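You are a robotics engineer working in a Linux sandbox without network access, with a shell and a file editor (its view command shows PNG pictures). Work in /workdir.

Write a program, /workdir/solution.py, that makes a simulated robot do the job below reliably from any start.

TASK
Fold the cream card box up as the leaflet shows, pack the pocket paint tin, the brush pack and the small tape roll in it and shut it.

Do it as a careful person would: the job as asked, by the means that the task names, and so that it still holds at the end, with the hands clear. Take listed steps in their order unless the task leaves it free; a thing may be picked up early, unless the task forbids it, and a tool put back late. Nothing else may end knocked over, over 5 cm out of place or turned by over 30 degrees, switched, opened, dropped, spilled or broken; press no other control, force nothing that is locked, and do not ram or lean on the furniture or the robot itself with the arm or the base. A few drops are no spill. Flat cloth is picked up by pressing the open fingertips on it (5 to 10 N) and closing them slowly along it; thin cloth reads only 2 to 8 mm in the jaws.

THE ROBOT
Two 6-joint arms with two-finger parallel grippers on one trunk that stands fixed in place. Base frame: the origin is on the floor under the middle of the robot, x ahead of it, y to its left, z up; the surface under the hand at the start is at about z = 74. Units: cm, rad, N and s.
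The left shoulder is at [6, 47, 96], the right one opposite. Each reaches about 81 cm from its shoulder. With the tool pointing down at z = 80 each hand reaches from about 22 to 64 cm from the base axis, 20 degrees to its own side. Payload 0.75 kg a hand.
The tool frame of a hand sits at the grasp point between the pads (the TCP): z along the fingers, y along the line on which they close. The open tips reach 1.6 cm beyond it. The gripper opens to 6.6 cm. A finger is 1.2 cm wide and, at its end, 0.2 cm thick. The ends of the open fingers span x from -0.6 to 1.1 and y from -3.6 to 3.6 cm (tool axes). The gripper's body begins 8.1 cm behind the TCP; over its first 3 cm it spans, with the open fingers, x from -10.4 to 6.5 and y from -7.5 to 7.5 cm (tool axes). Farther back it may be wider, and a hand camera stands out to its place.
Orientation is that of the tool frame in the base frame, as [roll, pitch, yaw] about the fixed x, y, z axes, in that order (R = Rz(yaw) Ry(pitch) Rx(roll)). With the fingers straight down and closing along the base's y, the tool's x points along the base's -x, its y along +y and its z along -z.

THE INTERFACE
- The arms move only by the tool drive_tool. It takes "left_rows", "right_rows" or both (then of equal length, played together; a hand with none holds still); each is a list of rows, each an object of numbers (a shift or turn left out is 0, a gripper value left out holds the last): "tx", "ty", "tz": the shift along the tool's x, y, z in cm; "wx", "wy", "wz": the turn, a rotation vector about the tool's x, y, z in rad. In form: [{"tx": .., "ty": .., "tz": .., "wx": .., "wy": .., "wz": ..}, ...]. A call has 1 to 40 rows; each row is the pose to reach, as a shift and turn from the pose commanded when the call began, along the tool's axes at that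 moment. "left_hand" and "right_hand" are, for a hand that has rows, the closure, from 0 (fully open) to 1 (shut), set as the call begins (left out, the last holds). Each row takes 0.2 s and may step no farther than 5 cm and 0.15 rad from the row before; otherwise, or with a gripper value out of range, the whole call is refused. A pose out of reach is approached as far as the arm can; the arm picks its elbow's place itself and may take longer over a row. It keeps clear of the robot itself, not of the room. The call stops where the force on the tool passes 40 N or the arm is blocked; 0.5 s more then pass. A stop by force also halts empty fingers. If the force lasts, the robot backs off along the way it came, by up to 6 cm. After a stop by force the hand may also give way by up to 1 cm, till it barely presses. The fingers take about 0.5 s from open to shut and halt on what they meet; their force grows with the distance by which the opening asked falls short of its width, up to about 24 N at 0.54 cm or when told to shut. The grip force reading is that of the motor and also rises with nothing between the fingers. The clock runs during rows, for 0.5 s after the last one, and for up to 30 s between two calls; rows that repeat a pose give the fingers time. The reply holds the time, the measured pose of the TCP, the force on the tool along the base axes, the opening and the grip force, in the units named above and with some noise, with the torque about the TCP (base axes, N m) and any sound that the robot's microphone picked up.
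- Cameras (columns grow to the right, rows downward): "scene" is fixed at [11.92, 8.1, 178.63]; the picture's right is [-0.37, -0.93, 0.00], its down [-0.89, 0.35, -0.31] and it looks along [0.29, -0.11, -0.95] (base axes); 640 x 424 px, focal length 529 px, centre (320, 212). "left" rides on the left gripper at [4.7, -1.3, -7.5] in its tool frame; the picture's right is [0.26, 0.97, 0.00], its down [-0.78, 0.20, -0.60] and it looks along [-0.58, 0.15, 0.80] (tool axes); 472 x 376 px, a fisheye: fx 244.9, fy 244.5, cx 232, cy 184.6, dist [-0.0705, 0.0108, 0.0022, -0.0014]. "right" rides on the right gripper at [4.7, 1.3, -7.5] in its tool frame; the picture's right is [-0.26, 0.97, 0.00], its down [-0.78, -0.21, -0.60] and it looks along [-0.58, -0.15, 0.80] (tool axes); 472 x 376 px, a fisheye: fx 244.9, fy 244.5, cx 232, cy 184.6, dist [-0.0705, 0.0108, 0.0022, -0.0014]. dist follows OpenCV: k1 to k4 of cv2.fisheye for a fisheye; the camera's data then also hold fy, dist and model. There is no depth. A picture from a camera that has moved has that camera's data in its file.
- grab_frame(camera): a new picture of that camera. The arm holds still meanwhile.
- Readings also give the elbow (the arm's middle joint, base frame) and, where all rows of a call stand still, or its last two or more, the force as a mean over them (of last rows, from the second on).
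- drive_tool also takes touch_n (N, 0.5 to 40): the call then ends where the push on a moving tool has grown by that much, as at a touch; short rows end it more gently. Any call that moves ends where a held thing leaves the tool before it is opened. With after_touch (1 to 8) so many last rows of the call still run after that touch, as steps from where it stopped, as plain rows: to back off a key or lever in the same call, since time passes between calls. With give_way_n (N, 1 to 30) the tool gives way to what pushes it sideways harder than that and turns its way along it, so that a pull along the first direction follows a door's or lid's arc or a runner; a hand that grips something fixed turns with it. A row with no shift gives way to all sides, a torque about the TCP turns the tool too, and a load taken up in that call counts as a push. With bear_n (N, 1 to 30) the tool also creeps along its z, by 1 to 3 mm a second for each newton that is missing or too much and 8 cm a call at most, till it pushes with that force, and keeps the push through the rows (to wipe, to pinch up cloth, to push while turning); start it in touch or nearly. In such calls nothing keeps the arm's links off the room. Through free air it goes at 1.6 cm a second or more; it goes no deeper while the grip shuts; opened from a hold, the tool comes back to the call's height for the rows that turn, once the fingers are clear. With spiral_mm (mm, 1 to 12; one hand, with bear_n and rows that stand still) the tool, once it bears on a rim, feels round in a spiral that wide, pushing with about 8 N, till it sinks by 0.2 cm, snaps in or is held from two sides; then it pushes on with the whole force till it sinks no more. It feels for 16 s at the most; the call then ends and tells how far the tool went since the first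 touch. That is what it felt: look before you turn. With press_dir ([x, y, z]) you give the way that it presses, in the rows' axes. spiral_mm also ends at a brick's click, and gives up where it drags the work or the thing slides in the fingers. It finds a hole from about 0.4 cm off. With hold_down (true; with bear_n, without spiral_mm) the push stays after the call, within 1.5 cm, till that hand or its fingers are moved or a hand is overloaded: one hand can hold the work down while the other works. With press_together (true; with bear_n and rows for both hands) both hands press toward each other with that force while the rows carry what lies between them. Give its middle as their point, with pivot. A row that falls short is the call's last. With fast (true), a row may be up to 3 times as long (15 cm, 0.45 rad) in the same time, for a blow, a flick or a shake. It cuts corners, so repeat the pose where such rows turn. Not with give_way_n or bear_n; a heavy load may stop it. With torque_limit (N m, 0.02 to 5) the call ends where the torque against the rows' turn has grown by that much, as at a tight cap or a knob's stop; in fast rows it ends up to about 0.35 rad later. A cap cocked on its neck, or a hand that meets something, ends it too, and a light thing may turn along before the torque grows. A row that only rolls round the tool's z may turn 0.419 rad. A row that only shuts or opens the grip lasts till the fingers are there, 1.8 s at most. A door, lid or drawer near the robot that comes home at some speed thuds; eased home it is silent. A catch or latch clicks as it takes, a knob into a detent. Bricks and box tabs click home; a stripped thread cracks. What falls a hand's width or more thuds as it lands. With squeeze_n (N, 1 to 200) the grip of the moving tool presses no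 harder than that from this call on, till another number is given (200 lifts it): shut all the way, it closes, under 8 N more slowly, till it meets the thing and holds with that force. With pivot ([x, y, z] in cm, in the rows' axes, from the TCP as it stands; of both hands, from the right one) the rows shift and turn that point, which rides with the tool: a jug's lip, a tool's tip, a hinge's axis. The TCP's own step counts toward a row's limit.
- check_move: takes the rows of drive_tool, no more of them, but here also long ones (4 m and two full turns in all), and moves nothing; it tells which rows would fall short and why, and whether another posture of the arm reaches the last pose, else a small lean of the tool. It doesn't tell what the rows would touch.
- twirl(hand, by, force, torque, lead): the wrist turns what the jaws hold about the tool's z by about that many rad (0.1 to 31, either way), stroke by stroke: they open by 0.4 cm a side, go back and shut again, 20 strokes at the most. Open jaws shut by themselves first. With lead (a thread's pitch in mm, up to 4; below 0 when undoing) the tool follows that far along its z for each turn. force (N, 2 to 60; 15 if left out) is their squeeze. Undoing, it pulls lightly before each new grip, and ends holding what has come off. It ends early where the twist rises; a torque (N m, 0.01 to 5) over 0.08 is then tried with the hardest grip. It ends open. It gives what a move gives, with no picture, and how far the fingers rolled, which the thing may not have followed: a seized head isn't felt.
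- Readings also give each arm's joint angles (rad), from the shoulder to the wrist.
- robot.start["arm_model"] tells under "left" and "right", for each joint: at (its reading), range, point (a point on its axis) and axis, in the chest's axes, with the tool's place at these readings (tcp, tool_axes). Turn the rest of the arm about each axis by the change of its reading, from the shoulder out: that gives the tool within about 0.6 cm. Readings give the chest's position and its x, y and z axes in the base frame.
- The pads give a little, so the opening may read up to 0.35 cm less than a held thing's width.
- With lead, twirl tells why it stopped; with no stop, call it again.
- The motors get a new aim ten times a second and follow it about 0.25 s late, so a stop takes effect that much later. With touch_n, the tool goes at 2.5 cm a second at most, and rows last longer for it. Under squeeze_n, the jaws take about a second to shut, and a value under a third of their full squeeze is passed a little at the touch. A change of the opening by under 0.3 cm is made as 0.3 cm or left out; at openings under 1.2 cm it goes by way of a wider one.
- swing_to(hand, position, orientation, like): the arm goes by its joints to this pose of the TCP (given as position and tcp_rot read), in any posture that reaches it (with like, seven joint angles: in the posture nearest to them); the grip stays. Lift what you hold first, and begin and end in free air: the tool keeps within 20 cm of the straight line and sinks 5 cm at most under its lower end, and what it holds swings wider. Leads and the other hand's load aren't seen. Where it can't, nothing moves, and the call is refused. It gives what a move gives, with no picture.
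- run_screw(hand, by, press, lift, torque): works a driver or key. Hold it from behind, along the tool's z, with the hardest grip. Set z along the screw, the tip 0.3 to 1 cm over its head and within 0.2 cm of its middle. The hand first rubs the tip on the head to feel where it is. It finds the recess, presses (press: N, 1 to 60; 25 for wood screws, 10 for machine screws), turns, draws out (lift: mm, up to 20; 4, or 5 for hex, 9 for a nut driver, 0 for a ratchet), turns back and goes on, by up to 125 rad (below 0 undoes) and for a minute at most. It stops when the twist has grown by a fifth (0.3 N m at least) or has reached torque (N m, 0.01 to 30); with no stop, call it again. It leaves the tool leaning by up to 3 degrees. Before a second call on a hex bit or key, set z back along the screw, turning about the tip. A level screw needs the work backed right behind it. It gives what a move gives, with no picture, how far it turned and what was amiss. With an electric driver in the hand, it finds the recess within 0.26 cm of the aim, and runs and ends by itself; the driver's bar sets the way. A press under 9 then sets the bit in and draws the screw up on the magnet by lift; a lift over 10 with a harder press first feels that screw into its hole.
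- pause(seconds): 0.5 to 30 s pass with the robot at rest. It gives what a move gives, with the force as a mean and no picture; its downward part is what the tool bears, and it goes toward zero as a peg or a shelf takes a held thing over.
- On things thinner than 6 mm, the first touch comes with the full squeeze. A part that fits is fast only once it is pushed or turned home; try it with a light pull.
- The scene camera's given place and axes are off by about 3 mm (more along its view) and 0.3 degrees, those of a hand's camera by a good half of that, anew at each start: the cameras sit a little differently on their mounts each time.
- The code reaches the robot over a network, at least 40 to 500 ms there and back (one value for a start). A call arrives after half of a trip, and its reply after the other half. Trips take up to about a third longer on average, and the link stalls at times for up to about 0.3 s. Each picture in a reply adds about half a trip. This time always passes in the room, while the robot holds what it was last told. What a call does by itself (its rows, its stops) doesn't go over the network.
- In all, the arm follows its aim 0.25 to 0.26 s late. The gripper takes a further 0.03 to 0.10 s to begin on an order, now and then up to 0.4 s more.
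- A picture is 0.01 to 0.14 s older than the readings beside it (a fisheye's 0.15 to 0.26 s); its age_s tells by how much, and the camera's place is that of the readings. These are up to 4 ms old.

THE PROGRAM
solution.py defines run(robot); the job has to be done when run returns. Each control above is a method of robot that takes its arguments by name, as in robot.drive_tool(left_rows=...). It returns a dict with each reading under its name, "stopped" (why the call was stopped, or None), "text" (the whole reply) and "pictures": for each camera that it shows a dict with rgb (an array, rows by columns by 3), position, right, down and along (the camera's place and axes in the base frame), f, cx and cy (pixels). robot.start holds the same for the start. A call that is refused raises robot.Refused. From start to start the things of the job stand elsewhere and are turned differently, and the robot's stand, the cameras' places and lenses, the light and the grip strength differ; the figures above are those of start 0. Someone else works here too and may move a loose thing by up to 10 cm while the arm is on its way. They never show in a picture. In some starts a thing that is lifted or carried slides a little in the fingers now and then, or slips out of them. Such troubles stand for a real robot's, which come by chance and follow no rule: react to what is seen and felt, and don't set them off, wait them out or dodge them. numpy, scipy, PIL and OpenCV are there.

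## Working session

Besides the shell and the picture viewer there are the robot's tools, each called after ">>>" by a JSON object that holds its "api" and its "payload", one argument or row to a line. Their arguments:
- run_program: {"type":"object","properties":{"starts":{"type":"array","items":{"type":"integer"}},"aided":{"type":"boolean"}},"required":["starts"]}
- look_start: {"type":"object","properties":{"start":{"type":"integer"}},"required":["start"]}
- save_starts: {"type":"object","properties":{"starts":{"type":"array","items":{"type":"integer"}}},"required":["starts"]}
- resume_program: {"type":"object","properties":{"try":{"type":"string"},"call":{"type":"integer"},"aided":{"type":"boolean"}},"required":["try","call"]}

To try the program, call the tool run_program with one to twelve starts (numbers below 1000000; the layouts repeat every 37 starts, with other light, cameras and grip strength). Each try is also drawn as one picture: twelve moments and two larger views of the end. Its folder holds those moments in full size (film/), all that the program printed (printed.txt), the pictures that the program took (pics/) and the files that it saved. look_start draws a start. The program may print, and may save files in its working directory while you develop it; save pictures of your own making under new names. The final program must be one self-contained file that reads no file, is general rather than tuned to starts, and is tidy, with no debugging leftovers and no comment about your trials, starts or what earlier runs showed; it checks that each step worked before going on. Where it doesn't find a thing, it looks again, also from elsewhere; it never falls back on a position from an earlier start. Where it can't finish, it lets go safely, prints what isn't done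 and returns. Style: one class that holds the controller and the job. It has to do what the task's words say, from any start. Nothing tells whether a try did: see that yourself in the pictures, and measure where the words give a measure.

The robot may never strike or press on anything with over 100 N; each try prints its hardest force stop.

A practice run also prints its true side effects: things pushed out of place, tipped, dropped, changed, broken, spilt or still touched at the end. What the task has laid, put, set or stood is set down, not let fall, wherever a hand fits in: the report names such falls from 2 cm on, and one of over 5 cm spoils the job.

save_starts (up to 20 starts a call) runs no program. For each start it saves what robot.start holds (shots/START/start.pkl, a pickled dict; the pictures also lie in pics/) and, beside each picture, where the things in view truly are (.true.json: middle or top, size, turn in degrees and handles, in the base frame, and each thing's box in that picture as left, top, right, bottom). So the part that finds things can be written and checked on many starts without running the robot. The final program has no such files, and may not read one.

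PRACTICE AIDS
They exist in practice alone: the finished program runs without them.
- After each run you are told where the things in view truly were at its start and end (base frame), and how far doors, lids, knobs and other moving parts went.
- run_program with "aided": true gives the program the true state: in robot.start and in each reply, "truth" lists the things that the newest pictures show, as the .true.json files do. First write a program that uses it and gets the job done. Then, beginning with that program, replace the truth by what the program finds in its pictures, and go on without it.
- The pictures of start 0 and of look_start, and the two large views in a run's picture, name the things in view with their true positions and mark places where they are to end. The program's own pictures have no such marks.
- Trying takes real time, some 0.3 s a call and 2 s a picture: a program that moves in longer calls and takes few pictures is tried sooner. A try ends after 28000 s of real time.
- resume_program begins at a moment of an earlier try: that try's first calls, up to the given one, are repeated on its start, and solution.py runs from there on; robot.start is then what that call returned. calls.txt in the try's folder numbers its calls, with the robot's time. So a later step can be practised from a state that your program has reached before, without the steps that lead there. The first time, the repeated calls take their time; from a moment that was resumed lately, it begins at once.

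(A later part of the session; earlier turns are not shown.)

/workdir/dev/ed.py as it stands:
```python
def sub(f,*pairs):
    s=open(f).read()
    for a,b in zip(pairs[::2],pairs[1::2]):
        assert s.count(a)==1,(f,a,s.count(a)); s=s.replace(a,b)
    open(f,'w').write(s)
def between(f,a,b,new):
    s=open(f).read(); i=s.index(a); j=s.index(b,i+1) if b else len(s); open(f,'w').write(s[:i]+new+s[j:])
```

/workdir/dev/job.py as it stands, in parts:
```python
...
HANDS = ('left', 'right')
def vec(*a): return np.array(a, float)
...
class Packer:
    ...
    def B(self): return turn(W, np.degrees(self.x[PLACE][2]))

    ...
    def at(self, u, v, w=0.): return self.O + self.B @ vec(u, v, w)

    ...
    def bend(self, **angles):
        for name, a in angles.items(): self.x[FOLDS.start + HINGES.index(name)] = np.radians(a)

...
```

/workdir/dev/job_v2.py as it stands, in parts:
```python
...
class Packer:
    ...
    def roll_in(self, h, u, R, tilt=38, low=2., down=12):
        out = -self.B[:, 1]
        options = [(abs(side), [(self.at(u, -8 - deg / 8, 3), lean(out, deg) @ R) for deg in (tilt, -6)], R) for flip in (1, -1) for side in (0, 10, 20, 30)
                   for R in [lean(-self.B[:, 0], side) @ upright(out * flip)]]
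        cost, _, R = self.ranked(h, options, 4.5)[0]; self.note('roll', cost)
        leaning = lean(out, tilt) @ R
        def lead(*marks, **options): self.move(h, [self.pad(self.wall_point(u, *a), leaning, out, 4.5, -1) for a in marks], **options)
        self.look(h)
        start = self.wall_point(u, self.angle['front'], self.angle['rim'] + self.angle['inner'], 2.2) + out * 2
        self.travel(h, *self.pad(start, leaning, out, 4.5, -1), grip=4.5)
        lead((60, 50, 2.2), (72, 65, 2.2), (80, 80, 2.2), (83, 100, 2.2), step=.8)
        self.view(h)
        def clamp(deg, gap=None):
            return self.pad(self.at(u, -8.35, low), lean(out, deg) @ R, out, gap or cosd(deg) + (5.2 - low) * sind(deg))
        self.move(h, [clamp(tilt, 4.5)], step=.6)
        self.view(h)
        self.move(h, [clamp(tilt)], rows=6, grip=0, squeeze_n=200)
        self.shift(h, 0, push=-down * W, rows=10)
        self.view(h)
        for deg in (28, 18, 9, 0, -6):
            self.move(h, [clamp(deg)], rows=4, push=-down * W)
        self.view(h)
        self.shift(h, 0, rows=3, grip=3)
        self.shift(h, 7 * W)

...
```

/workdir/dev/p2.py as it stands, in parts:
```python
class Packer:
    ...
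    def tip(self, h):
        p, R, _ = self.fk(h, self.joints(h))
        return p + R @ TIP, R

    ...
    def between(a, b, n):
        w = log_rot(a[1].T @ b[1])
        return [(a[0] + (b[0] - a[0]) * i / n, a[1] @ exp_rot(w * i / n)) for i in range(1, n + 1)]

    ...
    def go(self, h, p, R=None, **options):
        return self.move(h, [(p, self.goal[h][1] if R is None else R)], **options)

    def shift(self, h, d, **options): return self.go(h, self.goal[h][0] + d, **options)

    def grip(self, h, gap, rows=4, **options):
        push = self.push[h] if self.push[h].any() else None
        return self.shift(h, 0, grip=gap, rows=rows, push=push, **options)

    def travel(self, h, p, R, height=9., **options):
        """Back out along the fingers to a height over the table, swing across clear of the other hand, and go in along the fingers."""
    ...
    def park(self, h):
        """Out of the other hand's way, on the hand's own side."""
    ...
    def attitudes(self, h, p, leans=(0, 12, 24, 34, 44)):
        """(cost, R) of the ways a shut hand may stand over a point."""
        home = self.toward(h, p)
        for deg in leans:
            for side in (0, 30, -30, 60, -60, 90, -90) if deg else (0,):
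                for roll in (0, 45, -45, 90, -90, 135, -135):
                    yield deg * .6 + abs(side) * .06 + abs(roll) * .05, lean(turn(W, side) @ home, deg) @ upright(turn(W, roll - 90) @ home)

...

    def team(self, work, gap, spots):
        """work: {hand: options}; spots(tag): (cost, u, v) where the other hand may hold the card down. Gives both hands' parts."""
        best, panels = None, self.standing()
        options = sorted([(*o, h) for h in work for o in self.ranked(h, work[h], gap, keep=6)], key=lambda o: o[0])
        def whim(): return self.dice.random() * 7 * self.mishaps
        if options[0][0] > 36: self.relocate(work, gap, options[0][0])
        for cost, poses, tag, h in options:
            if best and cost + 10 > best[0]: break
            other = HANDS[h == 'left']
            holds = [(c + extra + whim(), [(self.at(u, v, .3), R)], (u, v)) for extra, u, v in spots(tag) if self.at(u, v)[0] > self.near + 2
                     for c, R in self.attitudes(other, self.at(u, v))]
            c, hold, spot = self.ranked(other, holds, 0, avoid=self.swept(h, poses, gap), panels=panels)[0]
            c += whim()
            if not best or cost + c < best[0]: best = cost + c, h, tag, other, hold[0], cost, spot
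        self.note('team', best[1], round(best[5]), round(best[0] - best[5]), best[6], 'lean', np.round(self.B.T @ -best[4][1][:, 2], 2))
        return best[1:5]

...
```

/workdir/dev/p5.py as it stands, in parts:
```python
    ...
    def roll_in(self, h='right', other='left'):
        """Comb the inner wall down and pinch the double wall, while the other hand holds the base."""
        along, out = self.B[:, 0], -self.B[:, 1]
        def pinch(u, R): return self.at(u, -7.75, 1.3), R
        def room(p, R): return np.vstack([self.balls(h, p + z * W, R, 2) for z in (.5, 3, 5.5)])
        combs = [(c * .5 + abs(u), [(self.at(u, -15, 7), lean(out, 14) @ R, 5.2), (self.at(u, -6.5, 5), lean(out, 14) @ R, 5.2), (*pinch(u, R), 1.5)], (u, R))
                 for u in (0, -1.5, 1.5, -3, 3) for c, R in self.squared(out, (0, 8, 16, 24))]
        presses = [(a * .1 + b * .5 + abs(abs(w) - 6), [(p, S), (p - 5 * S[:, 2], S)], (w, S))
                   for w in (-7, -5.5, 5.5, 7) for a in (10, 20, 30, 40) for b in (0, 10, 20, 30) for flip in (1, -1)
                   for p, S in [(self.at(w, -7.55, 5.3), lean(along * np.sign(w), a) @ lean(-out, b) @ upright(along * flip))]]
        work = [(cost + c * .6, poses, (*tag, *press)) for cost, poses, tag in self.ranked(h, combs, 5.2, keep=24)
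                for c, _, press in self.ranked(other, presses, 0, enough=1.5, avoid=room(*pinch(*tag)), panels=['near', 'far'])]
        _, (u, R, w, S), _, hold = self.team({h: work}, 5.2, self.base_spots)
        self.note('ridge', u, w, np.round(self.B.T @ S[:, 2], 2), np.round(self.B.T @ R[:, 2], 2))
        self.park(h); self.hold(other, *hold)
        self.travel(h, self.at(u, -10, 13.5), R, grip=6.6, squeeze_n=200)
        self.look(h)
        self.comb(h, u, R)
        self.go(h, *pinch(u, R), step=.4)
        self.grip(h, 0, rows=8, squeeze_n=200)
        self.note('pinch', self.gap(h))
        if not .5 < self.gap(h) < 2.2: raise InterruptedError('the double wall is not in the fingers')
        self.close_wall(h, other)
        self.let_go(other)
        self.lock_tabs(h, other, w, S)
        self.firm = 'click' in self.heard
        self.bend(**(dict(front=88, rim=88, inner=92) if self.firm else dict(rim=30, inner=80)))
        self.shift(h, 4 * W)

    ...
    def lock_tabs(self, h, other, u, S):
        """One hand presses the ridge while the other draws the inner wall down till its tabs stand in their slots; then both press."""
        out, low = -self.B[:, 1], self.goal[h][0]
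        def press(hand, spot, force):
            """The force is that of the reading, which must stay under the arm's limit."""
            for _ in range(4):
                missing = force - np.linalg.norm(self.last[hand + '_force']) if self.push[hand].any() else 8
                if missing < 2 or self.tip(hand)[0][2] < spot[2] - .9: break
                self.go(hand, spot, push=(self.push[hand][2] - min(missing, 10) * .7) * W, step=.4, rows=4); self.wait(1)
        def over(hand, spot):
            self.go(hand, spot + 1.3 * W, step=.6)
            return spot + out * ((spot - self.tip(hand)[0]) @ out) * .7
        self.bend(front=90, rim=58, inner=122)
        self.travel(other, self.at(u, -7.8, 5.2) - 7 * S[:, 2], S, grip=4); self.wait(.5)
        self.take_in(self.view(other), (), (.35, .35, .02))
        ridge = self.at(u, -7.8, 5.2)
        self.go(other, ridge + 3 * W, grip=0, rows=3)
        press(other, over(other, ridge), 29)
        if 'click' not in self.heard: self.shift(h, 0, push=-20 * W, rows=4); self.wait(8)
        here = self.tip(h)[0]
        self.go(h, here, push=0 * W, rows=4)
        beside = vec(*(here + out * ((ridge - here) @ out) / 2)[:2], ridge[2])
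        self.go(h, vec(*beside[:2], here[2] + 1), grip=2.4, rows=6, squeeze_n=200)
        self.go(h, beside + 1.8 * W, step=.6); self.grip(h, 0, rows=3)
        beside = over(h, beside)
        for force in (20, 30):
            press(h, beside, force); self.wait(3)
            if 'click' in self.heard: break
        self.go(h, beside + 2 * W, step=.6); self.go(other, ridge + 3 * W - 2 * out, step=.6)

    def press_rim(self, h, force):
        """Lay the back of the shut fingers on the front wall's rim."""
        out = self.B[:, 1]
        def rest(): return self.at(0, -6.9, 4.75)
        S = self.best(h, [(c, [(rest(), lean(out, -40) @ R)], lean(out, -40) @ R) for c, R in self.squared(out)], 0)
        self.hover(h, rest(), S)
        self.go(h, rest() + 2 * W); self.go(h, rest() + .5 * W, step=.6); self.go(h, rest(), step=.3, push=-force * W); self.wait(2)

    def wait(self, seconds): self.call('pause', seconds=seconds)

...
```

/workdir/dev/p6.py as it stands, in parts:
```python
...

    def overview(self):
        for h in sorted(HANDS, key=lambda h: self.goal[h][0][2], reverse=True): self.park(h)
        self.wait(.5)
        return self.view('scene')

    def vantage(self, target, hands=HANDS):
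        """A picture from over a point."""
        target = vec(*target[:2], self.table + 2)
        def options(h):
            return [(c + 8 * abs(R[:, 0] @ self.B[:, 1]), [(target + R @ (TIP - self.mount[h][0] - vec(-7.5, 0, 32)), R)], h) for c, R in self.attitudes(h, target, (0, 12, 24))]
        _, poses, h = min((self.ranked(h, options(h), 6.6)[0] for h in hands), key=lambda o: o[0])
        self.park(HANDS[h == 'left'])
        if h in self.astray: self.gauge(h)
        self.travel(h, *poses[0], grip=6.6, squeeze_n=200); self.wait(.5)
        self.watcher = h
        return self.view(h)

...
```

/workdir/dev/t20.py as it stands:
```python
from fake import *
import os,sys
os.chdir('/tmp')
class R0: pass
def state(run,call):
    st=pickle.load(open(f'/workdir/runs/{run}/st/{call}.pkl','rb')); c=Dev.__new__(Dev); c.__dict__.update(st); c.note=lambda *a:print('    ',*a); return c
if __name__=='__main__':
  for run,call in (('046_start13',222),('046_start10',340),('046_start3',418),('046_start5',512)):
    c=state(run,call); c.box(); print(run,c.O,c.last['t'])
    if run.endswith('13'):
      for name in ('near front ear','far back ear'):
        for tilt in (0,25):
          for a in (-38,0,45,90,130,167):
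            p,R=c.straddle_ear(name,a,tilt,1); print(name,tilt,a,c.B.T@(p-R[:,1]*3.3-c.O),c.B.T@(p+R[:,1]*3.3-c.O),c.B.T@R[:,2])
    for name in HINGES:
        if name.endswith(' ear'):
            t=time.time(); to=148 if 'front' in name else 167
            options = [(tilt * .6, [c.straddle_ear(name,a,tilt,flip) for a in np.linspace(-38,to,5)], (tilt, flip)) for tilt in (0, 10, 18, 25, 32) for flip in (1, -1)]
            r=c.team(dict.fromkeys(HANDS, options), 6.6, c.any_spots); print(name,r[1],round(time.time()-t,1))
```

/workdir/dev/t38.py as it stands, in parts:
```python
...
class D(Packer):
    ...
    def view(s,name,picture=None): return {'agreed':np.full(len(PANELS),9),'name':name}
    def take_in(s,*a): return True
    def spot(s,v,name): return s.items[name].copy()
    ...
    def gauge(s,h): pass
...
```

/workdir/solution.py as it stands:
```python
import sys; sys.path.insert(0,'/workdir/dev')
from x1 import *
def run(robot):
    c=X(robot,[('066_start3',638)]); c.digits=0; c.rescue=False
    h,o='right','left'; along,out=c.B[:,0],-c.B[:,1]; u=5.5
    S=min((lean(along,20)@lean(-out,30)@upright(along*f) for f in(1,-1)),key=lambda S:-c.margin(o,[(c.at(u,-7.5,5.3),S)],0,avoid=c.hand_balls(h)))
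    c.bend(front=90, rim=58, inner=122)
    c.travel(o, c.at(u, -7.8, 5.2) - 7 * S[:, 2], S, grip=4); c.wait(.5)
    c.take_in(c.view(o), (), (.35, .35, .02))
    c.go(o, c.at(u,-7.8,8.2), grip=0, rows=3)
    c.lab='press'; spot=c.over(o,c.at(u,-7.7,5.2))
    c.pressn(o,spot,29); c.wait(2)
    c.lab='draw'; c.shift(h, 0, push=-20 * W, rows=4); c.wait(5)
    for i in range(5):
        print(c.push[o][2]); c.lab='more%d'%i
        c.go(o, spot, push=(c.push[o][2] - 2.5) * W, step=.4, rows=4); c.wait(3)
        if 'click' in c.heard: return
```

```bash
cd /workdir/dev; cat t38.py | head -30; python3 - <<'EOF'
from ed import sub, between
sub('p2.py','''    def team(self, work, gap, spots):
        """work: {hand: options}; spots(tag): (cost, u, v) where the other hand may hold the card down. Gives both hands' parts."""''',
'''    def team(self, work, gap, spots, retreat=(0,)):
        """work: {hand: options}; spots(tag): (cost, u, v) where the other hand may hold the card down, with room to draw back by retreat.
        Gives both hands' parts."""''',
"holds = [(c + extra + whim(), [(self.at(u, v, .3), R)], (u, v)) for extra, u, v in spots(tag) if self.at(u, v)[0] > self.near + 2\n                     for c, R in self.attitudes(other, self.at(u, v))]",
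"holds = [(c + extra + whim(), [(self.at(u, v, .3) - d * R[:, 2], R) for d in retreat], (u, v)) for extra, u, v in spots(tag)\n                     if self.at(u, v)[0] > self.near + 2 for c, R in self.attitudes(other, self.at(u, v))]")
sub('p5.py',"self.team({h: work}, 5.2, self.base_spots)","self.team({h: work}, 5.2, self.base_spots, (0, 3, 6, 9))")
between('p5.py','        def press(hand, spot, force):','    def press_rim(','''        def press(hand, spot, force, bite=7, pause=1):
            """Press harder bite by bite. The force is that of the reading, which must stay under the arm's limit."""
            for _ in range(5):
                missing = force - np.linalg.norm(self.last[hand + '_force']) if self.push[hand].any() else 8
                if missing < 2 or self.tip(hand)[0][2] < spot[2] - .9 or force > 30 and 'click' in self.heard: break
                self.go(hand, spot, push=(self.push[hand][2] - min(missing * .7, bite)) * W, step=.4, rows=4); self.wait(pause)
        def over(hand, spot):
            self.go(hand, spot + 1.3 * W, step=.6)
            return spot + out * ((spot - self.tip(hand)[0]) @ out) * .7
        self.bend(front=90, rim=58, inner=122)
        self.travel(other, self.at(u, -7.7, 5.2) - 7 * S[:, 2], S, grip=4); self.wait(.5)
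        self.take_in(self.view(other), (), (.35, .35, .02))
        self.go(other, self.at(u, -7.7, 8.2), grip=0, rows=3)
        ridge = over(other, self.at(u, -7.7, 5.2))
        press(other, ridge, 29)
        if 'click' not in self.heard:
            self.shift(h, 0, push=-20 * W, rows=4); self.wait(5)
            press(other, ridge, 37.5, 2.5, 4); self.wait(3)
        here = self.tip(h)[0]
        self.go(h, here, push=0 * W, rows=4)
        beside = vec(*(here + out * ((self.at(u, -7.8) - here) @ out) / 2)[:2], ridge[2])
        self.go(h, vec(*beside[:2], here[2] + 1), grip=2.4, rows=6, squeeze_n=200)
        self.go(h, beside + 1.8 * W, step=.6); self.grip(h, 0, rows=3)
        beside = over(h, beside)
        press(h, beside, 30); self.wait(4)
        self.go(h, beside + 2 * W, step=.6); self.go(other, ridge + 3 * W - 2 * out, step=.6)

''')
sub('p5.py',"out, low = -self.B[:, 1], self.goal[h][0]\n        def press","out = -self.B[:, 1]\n        def press")
sub('p6.py',"""    def overview(self):
        for h in sorted(HANDS, key=lambda h: self.goal[h][0][2], reverse=True): self.park(h)
""","""    def upper_first(self): return sorted(HANDS, key=lambda h: self.goal[h][0][2], reverse=True)

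    def overview(self):
        for h in self.upper_first(): self.park(h)
""","""        self.park(HANDS[h == 'left'])
        if h in self.astray: self.gauge(h)
""","""        for k in self.upper_first():
            if k != h or self.mishaps: self.park(k)
        if h in self.astray: self.gauge(h)
""","        for h in sorted(HANDS, key=lambda h: self.goal[h][0][2], reverse=True):\n            with","        for h in self.upper_first():\n            with")
EOF
sed -n '/def lock_tabs/,/def press_rim/p' p5.py | tail -12; ./mk
```

```text
"""dry run of the stages from a saved state, with perfect outcomes"""
from t20 import *
import job
class Refused(Exception): pass
class F2(Fake):
    Refused=Refused
    def __init__(s,c): s.p={h:c.aim[h] for h in HANDS}; s.t=0
class D(Packer):
    def note(s,*a):
        if a[0] in('#####','==','BACK OFF','relocate','team','best','ridge','travel','grasp'): print('  ',*a)
    def view(s,name,picture=None): return {'agreed':np.full(len(PANELS),9),'name':name}
    def take_in(s,*a): return True
    def spot(s,v,name): return s.items[name].copy()
    def gap(s,h):
        g=s.last[h+'_finger_gap']; f=sys._getframe(1).f_code.co_name
        if f in('roll_in','lead_box') and g<.1: s.heard='click'; return .9
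        if f=='carry' and g<.1: return SIZES[sys._getframe(1).f_locals['name']][1]-.1
        return g
    def gauge(s,h): pass
D.shut=False
c=state(sys.argv[1],int(sys.argv[2])); c.box(); d=D.__new__(D); d.__dict__.update(c.__dict__); del d.note; d.robot=F2(d)
t=time.time(); d.work(*[getattr(d,n) for n in sys.argv[3:]]); print(d.robot.t,time.time()-t,d.O,d.angle)
            self.shift(h, 0, push=-20 * W, rows=4); self.wait(5)
            press(other, ridge, 37.5, 2.5, 4); self.wait(3)
        here = self.tip(h)[0]
        self.go(h, here, push=0 * W, rows=4)
        beside = vec(*(here + out * ((self.at(u, -7.8) - here) @ out) / 2)[:2], ridge[2])
        self.go(h, vec(*beside[:2], here[2] + 1), grip=2.4, rows=6, squeeze_n=200)
        self.go(h, beside + 1.8 * W, step=.6); self.grip(h, 0, rows=3)
        beside = over(h, beside)
        press(h, beside, 30); self.wait(4)
        self.go(h, beside + 2 * W, step=.6); self.go(other, ridge + 3 * W - 2 * out, step=.6)

    def press_rim(self, h, force):
```

```bash
cd /workdir/dev; for s in 3 9 11 14 15 17 18 19 43 49; do n=$(awk '/^#[0-9]/{n=substr($1,2)} /== rolling/{print n; exit}' ../runs/066_start$s/log.txt); echo "-- $s $n: $(grep -A2 -m1 '== rolling' ../runs/066_start$s/log.txt | tail -2 | tr -s ' \n' ' ')"; python3 t38.py 066_start$s $n roll_in 2>&1 | grep 'team\|ridge\|Error\|BACK\|reloc' | head -3 | tr -s ' \n' ' '; echo; done;  python3 t38.py 066_start3 761 roll_in 2>&1 | grep 'team\|ridge\|Error\|BACK\|reloc' | head -3
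```

```text
-- 3 608:  team right 18 14 (0, 5.5) lean [0. 0. 1.] ridge -3 5.5 [-0.3 -0.5 -0.81] [ 0.14 0. -0.99] 
 team right 9 25 (0, 3.5) lean [-0.02 0.41 0.91] ridge 1.5 -5.5 [ 0.64 -0. -0.77] [ 0. 0. -1.] 
-- 9 539:  team right 18 13 (0, 5.5) lean [0. 0. 1.] ridge -3 5.5 [-0.3 -0.5 -0.81] [ 0.14 0. -0.99] 
 team right 18 18 (0, 5.5) lean [0.08 0.19 0.98] ridge -3 5.5 [-0.3 -0.5 -0.81] [ 0.14 0. -0.99] 
-- 11 485:  team right 10 16 (0, 5.5) lean [0. 0. 1.] ridge 3 -5.5 [ 0.64 -0. -0.77] [ 0. 0. -1.] 
 team right 8 17 (0, 5.5) lean [-0.1 0.18 0.98] ridge 3 -5.5 [ 0.49 -0.17 -0.85] [ 0. 0. -1.] 
-- 14 485:  team right 8 17 (0, 5.5) lean [0. 0. 1.] ridge 3 -5.5 [ 0.49 -0.17 -0.85] [ 0. 0. -1.] 
 team right 9 22 (0, 5.5) lean [-0.12 0.17 0.98] ridge 3 -5.5 [ 0.5 -0. -0.87] [ 0. 0. -1.] 
-- 15 623:  team right 18 11 (0, 5.5) lean [0. 0. 1.] ridge -3 5.5 [-0.3 -0.5 -0.81] [ 0.14 0. -0.99] 
 team right 18 17 (0, 5.5) lean [-0.13 0.16 0.98] ridge -3 5.5 [-0.3 -0.5 -0.81] [ 0.14 0. -0.99] 
-- 17 456:  team right 8 15 (0, 5.5) lean [0. 0. 1.] ridge 3 -5.5 [ 0.49 -0.17 -0.85] [ 0. 0. -1.] 
 team right 8 18 (0, 5.5) lean [-0.11 0.18 0.98] ridge 3 -5.5 [ 0.49 -0.17 -0.85] [ 0. 0. -1.] 
-- 18 458:  team right 8 15 (0, 5.5) lean [0. 0. 1.] ridge 3 -5.5 [ 0.49 -0.17 -0.85] [ 0. 0. -1.] 
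 team right 8 18 (0, 5.5) lean [-0.11 0.18 0.98] ridge 3 -5.5 [ 0.49 -0.17 -0.85] [ 0. 0. -1.] 
-- 19 534:  team right 18 11 (0, 5.5) lean [0. 0. 1.] ridge -3 5.5 [-0.3 -0.5 -0.81] [ 0.14 -0. -0.99] 
 team right 18 17 (0, 5.5) lean [0.08 0.19 0.98] ridge -3 5.5 [-0.3 -0.5 -0.81] [ 0.14 -0. -0.99] 
-- 43 591:  team right 18 11 (0, 5.5) lean [0. 0. 1.] ridge -3 5.5 [-0.3 -0.5 -0.81] [ 0.14 0. -0.99] 
 team right 18 16 (0, 5.5) lean [0.06 0.2 0.98] ridge -3 5.5 [-0.3 -0.5 -0.81] [ 0.14 0. -0.99] 
-- 49 490:  team right 8 16 (0, 5.5) lean [-0.1 0.18 0.98] ridge 3 -5.5 [ 0.49 -0.17 -0.85] [ 0. 0. -1.] 
 team right 8 16 (0, 5.5) lean [-0.1 0.18 0.98] ridge 3 -5.5 [ 0.49 -0.17 -0.85] [ 0. 0. -1.] 
   team right 18 19 (0, 5.5) lean [0.09 0.19 0.98]
   ridge -3 5.5 [-0.3  -0.5  -0.81] [ 0.14  0.   -0.99]
```

```bash
cd /workdir/dev; grep -h 'BACK OFF' ../runs/06[1-6]_start*/log.txt | sed 's/^ *BACK OFF //; s/stopped in row [0-9]*//; s/; the commanded.*//; s/(the readings[^)]*)//; s/at [0-9]* N//' | sort | uniq -c | sort -rn; grep -l 'slipped\|has moved\|not under' ../runs/0[4-6]*/log.txt; cat driver.py; cp driver.py /workdir/solution.py
```

```text
     17  (right hand): the force on the tool passed its limit  
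     16 the box is not where it was
     13 the box has been brought into reach
      7  (left hand): the force on the tool passed its limit  
      2 the double wall is not in the fingers
      2 the brush pack is not in the fingers
      2 the arm falls short
      1 the far wing panel stays flat
      1 the box is not to be seen
      1 shutting the lid
      1  (right hand): the held thing left the tool
      1  (left hand): the force on the tool passed its limit   (hand on the other arm)
      1  (left hand): the arm was blocked (hand on the other arm)
../runs/046_start13/log.txt
../runs/051_start12/log.txt
import sys; sys.path.insert(0,'/workdir/dev')
from dv import *
def run(robot):
    c=Dev(robot); c.digits=0; c.rescue=False
    c.go_on(ALL)
```

>>> {"api": "run_program", "payload": {
  "starts": [3,37,39,41,42,44,45,47,50,53,55,56],
  "aided": true
}}

```text
start 3: the program ran to its end; ended at 1644 s after 808 calls; force stops 0; side effects: none; picture: runs/073_start3/film.png
truly, at the start (base frame, cm): cream card box middle [38.8, 17.7, 74.1], turned 36.0 degrees; pocket paint tin middle [64.3, -14.1, 74.8], turned -2.0 degrees; cream card box inside top [38.7, 17.8, 74.3], turned 36.0 degrees; brush pack middle [34.0, -5.6, 74.8], turned -11.0 degrees; small tape roll middle [34.2, -15.3, 74.9], turned 36.0 degrees; cream card box left side middle [29.7, 11.2, 74.1], turned to 0.0 degrees (shut 90.0, open 0.0); cream card box left back ear middle [23.6, 19.8, 74.1], turned to 0.0 degrees (shut 90.0, open 0.0); cream card box left front ear middle [36.0, 2.5, 74.1], turned to -0.0 degrees (shut 90.0, open 0.0); cream card box back wall middle [32.6, 26.3, 74.1], turned to -0.0 degrees (shut 90.0, open 0.0); cream card box front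 wall middle [45.0, 9.0, 74.1], turned to -0.0 degrees (shut 90.0, open 0.0); cream card box wall top middle [46.6, 6.8, 74.1], turned to -0.0 degrees (shut 90.0, open 0.0); cream card box right side middle [47.8, 24.2, 74.1], turned to 0.0 degrees (shut 90.0, open 0.0); cream card box inner wall middle [48.2, 4.5, 74.1], turned to -0.0 degrees (shut 90.0, open 0.0); cream card box left lid wing middle [18.4, 28.9, 74.1], turned to 0.0 degrees (shut 90.0, open 0.0); cream card box right back ear middle [41.7, 32.7, 74.1], turned to 0.0 degrees (shut 90.0, open 0.0); cream card box lid middle [26.7, 34.5, 74.1], turned to -0.0 degrees (shut 90.0, open 0.0)
truly, at the end (base frame, cm): cream card box middle [37.4, -3.9, 74.1], turned 0.0 degrees; pocket paint tin middle [64.1, -14.1, 74.8], turned -3.0 degrees; cream card box inside top [37.4, -3.8, 74.3], turned 0.0 degrees; brush pack middle [37.2, 1.1, 75.1], turned 0.0 degrees; small tape roll middle [25.7, -18.3, 74.9], turned 37.0 degrees; cream card box lid flap middle [37.3, 26.4, 74.2], turned to 0.0 degrees (shut 90.0, open 0.0); cream card box left lid wing middle [27.2, 17.0, 74.2], turned to 0.1 degrees (shut 90.0, open 0.0); cream card box lid middle [37.3, 16.8, 74.1], turned to -0.0 degrees (shut 90.0, open 0.0); cream card box wall top middle [37.5, -11.8, 79.0], turned to 92.9 degrees (shut 90.0, open 0.0); cream card box front wall middle [37.5, -12.1, 76.6], turned to 89.4 degrees (shut 90.0, open 0.0); cream card box inner wall middle [37.5, -11.4, 76.6], turned to 86.3 degrees (shut 90.0, open 0.0); cream card box right lid wing middle [47.4, 17.1, 74.2], turned to 0.1 degrees (shut 90.0, open 0.0); cream card box back wall middle [37.4, 6.7, 74.2], turned to 0.0 degrees (shut 90.0, open 0.0);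 cream card box left side middle [28.8, -4.0, 76.6], turned to 91.5 degrees (shut 90.0, open 0.0); cream card box left back ear middle [31.5, 3.6, 76.5], turned to 95.5 degrees (shut 90.0, open 0.0); cream card box right back ear middle [43.2, 3.7, 76.5], turned to 94.4 degrees (shut 90.0, open 0.0)
truly, parts that move: cream card box left side turns from 90 (shut) to 0 (open) degrees: 0 at the start, 0 to 157.6 on the way, 91.5 at the end; cream card box left back ear turns from 90 (shut) to 0 (open) degrees: 0 at the start, -67.7 to 164.9 on the way, 95.5 at the end; cream card box left front ear turns from 90 (shut) to 0 (open) degrees: -0 at the start, -67.7 to 144.8 on the way, 89.6 at the end; cream card box back wall turns from 90 (shut) to 0 (open) degrees: -0 at the start, -1.2 to 2.7 on the way, 0 at the end; cream card box front wall turns from 90 (shut) to 0 (open) degrees: -0 at the start, -0 to 90.5 on the way, 89.4 at the end; cream card box wall top turns from 90 (shut) to 0 (open) degrees: -0 at the start, -0.1 to 98.1 on the way, 92.9 at the end; cream card box right side turns from 90 (shut) to 0 (open) degrees: 0 at the start, 0 to 158.9 on the way, 91.5 at the end; cream card box inner wall turns from 90 (shut) to 0 (open) degrees: -0 at the start, -0 to 109.8 on the way, 86.3 at the end
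Given up (packing the paint tin). Not done: pack all
N=92.0 nb=96.0 nf=90.0 fr=89.0 rim=93.0 F=92.0 in=86.0 fb=94.0 ff=90.0 B=37.4,-3.9,0.0/0/0

start 37: the program ran to its end; ended at 1943 s after 927 calls; force stops 0; side effects: none; picture: runs/073_start37/film.png
truly, at the start (base frame, cm): cream card box middle [36.5, 7.1, 74.1], turned -17.0 degrees; pocket paint tin middle [58.5, -17.4, 74.8], turned -103.0 degrees; cream card box inside top [36.5, 7.3, 74.3], turned -17.0 degrees; brush pack middle [38.4, -21.1, 74.8], turned -50.0 degrees; small tape roll middle [28.3, -18.5, 74.9], turned 4.0 degrees; cream card box left side middle [25.9, 10.4, 74.1], turned to 0.0 degrees (shut 90.0, open 0.0); cream card box back wall middle [39.7, 17.2, 74.1], turned to -0.0 degrees (shut 90.0, open 0.0); cream card box left back ear middle [29.0, 20.5, 74.1], turned to 0.0 degrees (shut 90.0, open 0.0); cream card box right front ear middle [43.9, -6.5, 74.1], turned to -0.0 degrees (shut 90.0, open 0.0); cream card box inner wall middle [31.7, -8.3, 74.1], turned to 0.0 degrees (shut 90.0, open 0.0); cream card box front wall middle [33.3, -3.1, 74.1], turned to -0.0 degrees (shut 90.0, open 0.0); cream card box right side middle [47.1, 3.8, 74.1], turned to 0.0 degrees (shut 90.0, open 0.0); cream card box left front ear middle [22.7, 0.1, 74.1], turned to -0.0 degrees (shut 90.0, open 0.0); cream card box wall top middle [32.5, -5.7, 74.1], turned to -0.0 degrees (shut 90.0, open 0.0); cream card box right back ear middle [50.2, 13.9, 74.1], turned to 0.0 degrees (shut 90.0, open 0.0); cream card box lid middle [42.7, 26.9, 74.1], turned to 0.0 degrees (shut 90.0, open 0.0)
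truly, at the end (base frame, cm): cream card box inside top [38.9, -6.9, 74.3], turned -2.0 degrees; cream card box wall top middle [38.6, -14.9, 79.1], turned to 86.5 degrees (shut 90.0, open 0.0); cream card box front wall middle [38.6, -15.2, 76.6], turned to 89.4 degrees (shut 90.0, open 0.0); cream card box inner wall middle [38.6, -14.5, 76.7], turned to 92.7 degrees (shut 90.0, open 0.0); cream card box left side middle [30.3, -6.7, 76.6], turned to 91.5 degrees (shut 90.0, open 0.0); cream card box left lid wing middle [31.0, -6.3, 76.8], turned to 98.4 degrees (shut 90.0, open 0.0); cream card box lid middle [38.9, -6.3, 78.7], turned to 94.8 degrees (shut 90.0, open 0.0); cream card box back wall middle [39.2, 1.2, 76.6], turned to 87.6 degrees (shut 90.0, open 0.0); violet paint pot middle [37.1, 53.8, 75.2], turned 90.0 degrees; cream card box right side middle [47.5, -7.3, 76.6], turned to 91.5 degrees (shut 90.0, open 0.0); ochre paint pot middle [43.7, 53.8, 75.2], turned 90.0 degrees; black paint pot middle [30.5, 60.2, 75.2], turned 90.0 degrees; lemon yellow paint pot middle [37.1, 60.2, 75.2], turned 90.0 degrees; round mixing cup middle [51.7, 55.0, 74.9], turned 90.0 degrees; turquoise paint pot middle [43.7, 60.2, 75.2], turned 90.0 degrees; box leaflet middle [69.2, 10.9, 87.3], turned -88.0 degrees
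truly, parts that move: cream card box left side turns from 90 (shut) to 0 (open) degrees: 0 at the start, 0 to 159.1 on the way, 91.5 at the end; cream card box back wall turns from 90 (shut) to 0 (open) degrees: -0 at the start, -1.1 to 90.7 on the way, 87.6 at the end; cream card box left back ear turns from 90 (shut) to 0 (open) degrees: 0 at the start, -72.5 to 162.9 on the way, 89.5 at the end; cream card box right front ear turns from 90 (shut) to 0 (open) degrees: -0 at the start, -62.7 to 147 on the way, 89.6 at the end; cream card box inner wall turns from 90 (shut) to 0 (open) degrees: 0 at the start, -0.1 to 140.7 on the way, 92.7 at the end; cream card box front wall turns from 90 (shut) to 0 (open) degrees: -0 at the start, -0 to 91.2 on the way, 89.4 at the end; cream card box right side turns from 90 (shut) to 0 (open) degrees: 0 at the start, 0 to 155.9 on the way, 91.5 at the end; cream card box left front ear turns from 90 (shut) to 0 (open) degrees: -0 at the start, -72.6 to 149.2 on the way, 89.6 at the end
The box is folded, packed and shut.
N=92.0 bk=88.0 nb=90.0 ff=90.0 in=93.0 fr=89.0 F=92.0 nf=90.0 rim=86.0 fb=90.0 lid=95.0 nw=98.0 flap=85.0 fw=101.0 B=38.9,-7.0,0.0/-2/0

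start 39: the program ran to its end; ended at 2233 s after 998 calls; force stops 0; side effects: none; picture: runs/073_start39/film.png
truly, at the start (base frame, cm): cream card box middle [38.2, 12.1, 74.1], turned 18.0 degrees; pocket paint tin middle [53.0, -14.2, 74.8], turned -125.0 degrees; cream card box inside top [38.1, 12.3, 74.3], turned 18.0 degrees; brush pack middle [39.9, -17.3, 74.8], turned -121.0 degrees; small tape roll middle [27.9, -18.0, 74.9], turned -41.0 degrees; cream card box left side middle [27.6, 8.7, 74.1], turned to 0.0 degrees (shut 90.0, open 0.0); cream card box back wall middle [34.9, 22.2, 74.1], turned to -0.0 degrees (shut 90.0, open 0.0); cream card box left back ear middle [24.4, 18.7, 74.1], turned to 0.0 degrees (shut 90.0, open 0.0); cream card box left front ear middle [31.0, -1.6, 74.1], turned to -0.0 degrees (shut 90.0, open 0.0); cream card box front wall middle [41.5, 2.0, 74.1], turned to -0.0 degrees (shut 90.0, open 0.0); cream card box right side middle [48.8, 15.6, 74.1], turned to 0.0 degrees (shut 90.0, open 0.0); cream card box right back ear middle [45.5, 25.6, 74.1], turned to 0.0 degrees (shut 90.0, open 0.0); cream card box lid middle [31.8, 31.8, 74.1], turned to 0.0 degrees (shut 90.0, open 0.0); cream card box left lid wing middle [22.1, 29.0, 74.1], turned to 0.0 degrees (shut 90.0, open 0.0); cream card box wall top middle [42.4, -0.6, 74.1], turned to -0.0 degrees (shut 90.0, open 0.0); cream card box inner wall middle [43.2, -3.3, 74.1], turned to 0.0 degrees (shut 90.0, open 0.0)
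truly, at the end (base frame, cm): cream card box inside top [37.9, -8.0, 74.3], turned -3.0 degrees; cream card box wall top middle [37.5, -16.0, 79.0], turned to 93.9 degrees (shut 90.0, open 0.0); cream card box front wall middle [37.5, -16.4, 76.6], turned to 89.4 degrees (shut 90.0, open 0.0); cream card box inner wall middle [37.6, -15.7, 76.6], turned to 85.3 degrees (shut 90.0, open 0.0); cream card box left side middle [29.4, -7.8, 76.6], turned to 91.5 degrees (shut 90.0, open 0.0); cream card box left lid wing middle [30.0, -7.3, 76.8], turned to 96.8 degrees (shut 90.0, open 0.0); cream card box lid middle [38.0, -7.5, 78.7], turned to 94.8 degrees (shut 90.0, open 0.0); cream card box back wall middle [38.3, 0.1, 76.6], turned to 87.6 degrees (shut 90.0, open 0.0); cream card box right side middle [46.5, -8.6, 76.6], turned to 91.5 degrees (shut 90.0, open 0.0); grey paint pot middle [30.5, 53.8, 75.2], turned 90.0 degrees; violet paint pot middle [37.1, 53.8, 75.2], turned 90.0 degrees; ochre paint pot middle [43.7, 53.8, 75.2], turned 90.0 degrees; black paint pot middle [30.5, 60.2, 75.2], turned 90.0 degrees; lemon yellow paint pot middle [37.1, 60.2, 75.2], turned 90.0 degrees; box leaflet middle [69.9, 13.7, 87.3], turned -90.0 degrees; round mixing cup middle [51.7, 55.0, 74.9], turned 90.0 degrees
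truly, parts that move: cream card box left side turns from 90 (shut) to 0 (open) degrees: 0 at the start, 0 to 158.7 on the way, 91.5 at the end; cream card box back wall turns from 90 (shut) to 0 (open) degrees: -0 at the start, -1.2 to 90.7 on the way, 87.6 at the end; cream card box left back ear turns from 90 (shut) to 0 (open) degrees: 0 at the start, -71.2 to 163.1 on the way, 89.5 at the end; cream card box left front ear turns from 90 (shut) to 0 (open) degrees: -0 at the start, -71.2 to 146.6 on the way, 89.6 at the end; cream card box front wall turns from 90 (shut) to 0 (open) degrees: -0 at the start, -0 to 90.5 on the way, 89.4 at the end; cream card box right side turns from 90 (shut) to 0 (open) degrees: 0 at the start, 0 to 158.5 on the way, 91.5 at the end; cream card box right back ear turns from 90 (shut) to 0 (open) degrees: 0 at the start, -70.4 to 165 on the way, 89.5 at the end; cream card box lid turns from 90 (shut) to 0 (open) degrees: 0 at the start, -0.5 to 94.9 on the way, 94.8 at the end
The box is folded, packed and shut.
N=92.0 bk=88.0 nb=90.0 nf=90.0 fr=89.0 F=92.0 fb=90.0 lid=95.0 nw=97.0 rim=94.0 in=85.0 flap=85.0 fw=100.0 ff=90.0 B=37.9,-8.2,0.0/-3/0

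start 41: the program ran to its end; ended at 1529 s after 729 calls; force stops 1, the hardest at 40 N; side effects: none; picture: runs/073_start41/film.png
truly, at the start (base frame, cm): cream card box middle [44.3, 5.4, 74.1], turned -7.0 degrees; pocket paint tin middle [63.2, -18.0, 74.8], turned -57.0 degrees; cream card box inside top [44.3, 5.6, 74.3], turned -7.0 degrees; brush pack middle [42.5, -19.5, 74.8], turned 140.0 degrees; small tape roll middle [27.4, -16.0, 74.9], turned -57.0 degrees; cream card box left side middle [33.2, 6.8, 74.1], turned to 0.0 degrees (shut 90.0, open 0.0); cream card box left front ear middle [31.9, -3.9, 74.1], turned to -0.0 degrees (shut 90.0, open 0.0); cream card box left back ear middle [34.6, 17.3, 74.1], turned to 0.0 degrees (shut 90.0, open 0.0); cream card box front wall middle [42.9, -5.2, 74.1], turned to -0.0 degrees (shut 90.0, open 0.0); cream card box wall top middle [42.6, -7.9, 74.1], turned to -0.0 degrees (shut 90.0, open 0.0); cream card box back wall middle [45.6, 15.9, 74.1], turned to -0.0 degrees (shut 90.0, open 0.0); cream card box inner wall middle [42.2, -10.6, 74.1], turned to 0.0 degrees (shut 90.0, open 0.0); cream card box left lid wing middle [36.9, 27.5, 74.1], turned to 0.0 degrees (shut 90.0, open 0.0); cream card box right side middle [55.3, 4.0, 74.1], turned to 0.0 degrees (shut 90.0, open 0.0); cream card box lid middle [46.9, 25.9, 74.1], turned to 0.0 degrees (shut 90.0, open 0.0); cream card box right front ear middle [53.9, -6.7, 74.1], turned to -0.0 degrees (shut 90.0, open 0.0)
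truly, at the end (base frame, cm): cream card box middle [37.8, -1.4, 74.1], turned 1.0 degrees; pocket paint tin middle [63.2, -18.0, 74.8], turned -57.0 degrees; cream card box inside top [37.8, -1.2, 74.3], turned 1.0 degrees; brush pack middle [37.9, 3.8, 75.1], turned -180.0 degrees; small tape roll middle [27.4, -16.0, 74.9], turned -57.0 degrees; cream card box lid flap middle [37.5, 29.0, 74.2], turned to 0.0 degrees (shut 90.0, open 0.0); cream card box left lid wing middle [27.5, 19.6, 74.2], turned to 0.0 degrees (shut 90.0, open 0.0); cream card box lid middle [37.6, 19.4, 74.1], turned to -0.0 degrees (shut 90.0, open 0.0); cream card box wall top middle [37.9, -9.2, 79.1], turned to 90.4 degrees (shut 90.0, open 0.0); cream card box front wall middle [37.9, -9.5, 76.6], turned to 89.4 degrees (shut 90.0, open 0.0); cream card box inner wall middle [37.9, -8.8, 76.6], turned to 88.8 degrees (shut 90.0, open 0.0); cream card box right lid wing middle [47.7, 19.8, 74.2], turned to 0.0 degrees (shut 90.0, open 0.0); grey paint pot middle [30.5, 53.8, 75.2], turned 90.0 degrees; cream card box left side middle [29.2, -1.5, 76.6], turned to 91.5 degrees (shut 90.0, open 0.0); cream card box back wall middle [37.7, 9.3, 74.1], turned to -0.0 degrees (shut 90.0, open 0.0); violet paint pot middle [37.1, 53.8, 75.2], turned 90.0 degrees
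truly, parts that move: cream card box left side turns from 90 (shut) to 0 (open) degrees: 0 at the start, 0 to 157.7 on the way, 91.5 at the end; cream card box left front ear turns from 90 (shut) to 0 (open) degrees: -0 at the start, -68.3 to 141.8 on the way, 89.6 at the end; cream card box left back ear turns from 90 (shut) to 0 (open) degrees: 0 at the start, -68.2 to 162.6 on the way, 94.1 at the end; cream card box front wall turns from 90 (shut) to 0 (open) degrees: -0 at the start, -0 to 90.7 on the way, 89.4 at the end; cream card box wall top turns from 90 (shut) to 0 (open) degrees: -0 at the start, -1.4 to 94.7 on the way, 90.4 at the end; cream card box back wall turns from 90 (shut) to 0 (open) degrees: -0 at the start, -0.7 to -0 on the way, -0 at the end; cream card box inner wall turns from 90 (shut) to 0 (open) degrees: 0 at the start, 0 to 138.7 on the way, 88.8 at the end; cream card box left lid wing turns from 90 (shut) to 0 (open) degrees: 0 at the start, 0 to 0 on the way, 0 at the end
Given up (packing the paint tin). Not done: pack all
N=92.0 nf=90.0 nb=94.0 fr=89.0 rim=90.0 in=89.0 F=92.0 ff=90.0 fb=96.0 B=37.8,-1.4,0.0/1/0

start 42: the program ran to its end; ended at 2266 s after 1081 calls; force stops 0; side effects: none; picture: runs/073_start42/film.png
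truly, at the start (base frame, cm): cream card box middle [45.4, 14.1, 74.1], turned 25.0 degrees; pocket paint tin middle [52.9, -9.8, 74.8], turned -68.0 degrees; cream card box inside top [45.3, 14.3, 74.3], turned 25.0 degrees; brush pack middle [35.3, -9.4, 74.8], turned 17.0 degrees; small tape roll middle [30.8, -16.9, 74.9], turned 177.0 degrees; cream card box left side middle [35.3, 9.4, 74.1], turned to 0.0 degrees (shut 90.0, open 0.0); cream card box left back ear middle [30.8, 19.0, 74.1], turned to 0.0 degrees (shut 90.0, open 0.0); cream card box back wall middle [40.9, 23.8, 74.1], turned to -0.0 degrees (shut 90.0, open 0.0); cream card box left front ear middle [39.8, -0.3, 74.1], turned to -0.0 degrees (shut 90.0, open 0.0); cream card box left lid wing middle [27.3, 28.9, 74.1], turned to 0.0 degrees (shut 90.0, open 0.0); cream card box front wall middle [49.8, 4.5, 74.1], turned to -0.0 degrees (shut 90.0, open 0.0); cream card box lid middle [36.6, 32.9, 74.1], turned to 0.0 degrees (shut 90.0, open 0.0); cream card box wall top middle [51.0, 2.0, 74.1], turned to -0.0 degrees (shut 90.0, open 0.0); cream card box right side middle [55.4, 18.8, 74.1], turned to 0.0 degrees (shut 90.0, open 0.0); cream card box right back ear middle [51.0, 28.4, 74.1], turned to 0.0 degrees (shut 90.0, open 0.0); cream card box inner wall middle [52.2, -0.5, 74.1], turned to 0.0 degrees (shut 90.0, open 0.0)
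truly, at the end (base frame, cm): cream card box inside top [38.1, -8.4, 74.3], turned -3.0 degrees; cream card box wall top middle [37.7, -16.4, 79.0], turned to 92.4 degrees (shut 90.0, open 0.0); cream card box front wall middle [37.7, -16.8, 76.6], turned to 89.4 degrees (shut 90.0, open 0.0); cream card box inner wall middle [37.7, -16.1, 76.6], turned to 86.8 degrees (shut 90.0, open 0.0); cream card box left side middle [29.5, -8.2, 76.6], turned to 91.5 degrees (shut 90.0, open 0.0); cream card box left lid wing middle [30.1, -7.8, 76.8], turned to 96.8 degrees (shut 90.0, open 0.0); cream card box lid middle [38.1, -7.9, 78.7], turned to 94.8 degrees (shut 90.0, open 0.0); cream card box back wall middle [38.4, -0.4, 76.6], turned to 87.6 degrees (shut 90.0, open 0.0); cream card box right side middle [46.7, -9.0, 76.6], turned to 91.5 degrees (shut 90.0, open 0.0); grey paint pot middle [35.5, 58.8, 75.2], turned 90.0 degrees; violet paint pot middle [42.1, 58.8, 75.2], turned 90.0 degrees; ochre paint pot middle [48.7, 58.8, 75.2], turned 90.0 degrees
truly, parts that move: cream card box left side turns from 90 (shut) to 0 (open) degrees: 0 at the start, 0 to 159.5 on the way, 91.5 at the end; cream card box left back ear turns from 90 (shut) to 0 (open) degrees: 0 at the start, -74.2 to 165.5 on the way, 89.5 at the end; cream card box back wall turns from 90 (shut) to 0 (open) degrees: -0 at the start, -1.3 to 90.7 on the way, 87.6 at the end; cream card box left front ear turns from 90 (shut) to 0 (open) degrees: -0 at the start, -74.2 to 148 on the way, 89.6 at the end; cream card box left lid wing turns from 90 (shut) to 0 (open) degrees: 0 at the start, 0 to 164.4 on the way, 96.8 at the end; cream card box front wall turns from 90 (shut) to 0 (open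) degrees: -0 at the start, -0 to 91.1 on the way, 89.4 at the end; cream card box lid turns from 90 (shut) to 0 (open) degrees: 0 at the start, -0.6 to 94.9 on the way, 94.8 at the end; cream card box wall top turns from 90 (shut) to 0 (open) degrees: -0 at the start, -2.1 to 94.7 on the way, 92.4 at the end
The box is folded, packed and shut.
N=92.0 nb=90.0 bk=88.0 nf=90.0 nw=97.0 fr=89.0 lid=95.0 rim=92.0 F=92.0 fb=90.0 in=87.0 flap=85.0 fw=95.0 ff=90.0 B=38.1,-8.6,0.0/-3/0

start 44: the program ran to its end; ended at 2320 s after 937 calls; force stops 0; side effects: none; picture: runs/073_start44/film.png
truly, at the start (base frame, cm): cream card box middle [40.8, 24.9, 74.1], turned -16.0 degrees; pocket paint tin middle [53.0, -7.5, 74.8], turned 91.0 degrees; cream card box inside top [40.9, 25.0, 74.3], turned -16.0 degrees; brush pack middle [33.8, 0.9, 74.8], turned -158.0 degrees; small tape roll middle [37.9, -9.1, 74.9], turned 159.0 degrees; cream card box left side middle [30.2, 27.9, 74.1], turned to 0.0 degrees (shut 90.0, open 0.0); cream card box left back ear middle [33.1, 38.1, 74.1], turned to 0.0 degrees (shut 90.0, open 0.0); cream card box back wall middle [43.8, 35.1, 74.1], turned to -0.0 degrees (shut 90.0, open 0.0); cream card box inner wall middle [36.4, 9.3, 74.1], turned to 0.0 degrees (shut 90.0, open 0.0); cream card box left front ear middle [27.2, 17.6, 74.1], turned to -0.0 degrees (shut 90.0, open 0.0); cream card box front wall middle [37.9, 14.6, 74.1], turned to -0.0 degrees (shut 90.0, open 0.0); cream card box left lid wing middle [37.0, 47.9, 74.1], turned to 0.0 degrees (shut 90.0, open 0.0); cream card box lid middle [46.6, 44.8, 74.1], turned to 0.0 degrees (shut 90.0, open 0.0); cream card box right side middle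 [51.5, 21.8, 74.1], turned to 0.0 degrees (shut 90.0, open 0.0); cream card box wall top middle [37.1, 12.0, 74.1], turned to -0.0 degrees (shut 90.0, open 0.0); cream card box right back ear middle [54.4, 31.9, 74.1], turned to 0.0 degrees (shut 90.0, open 0.0)
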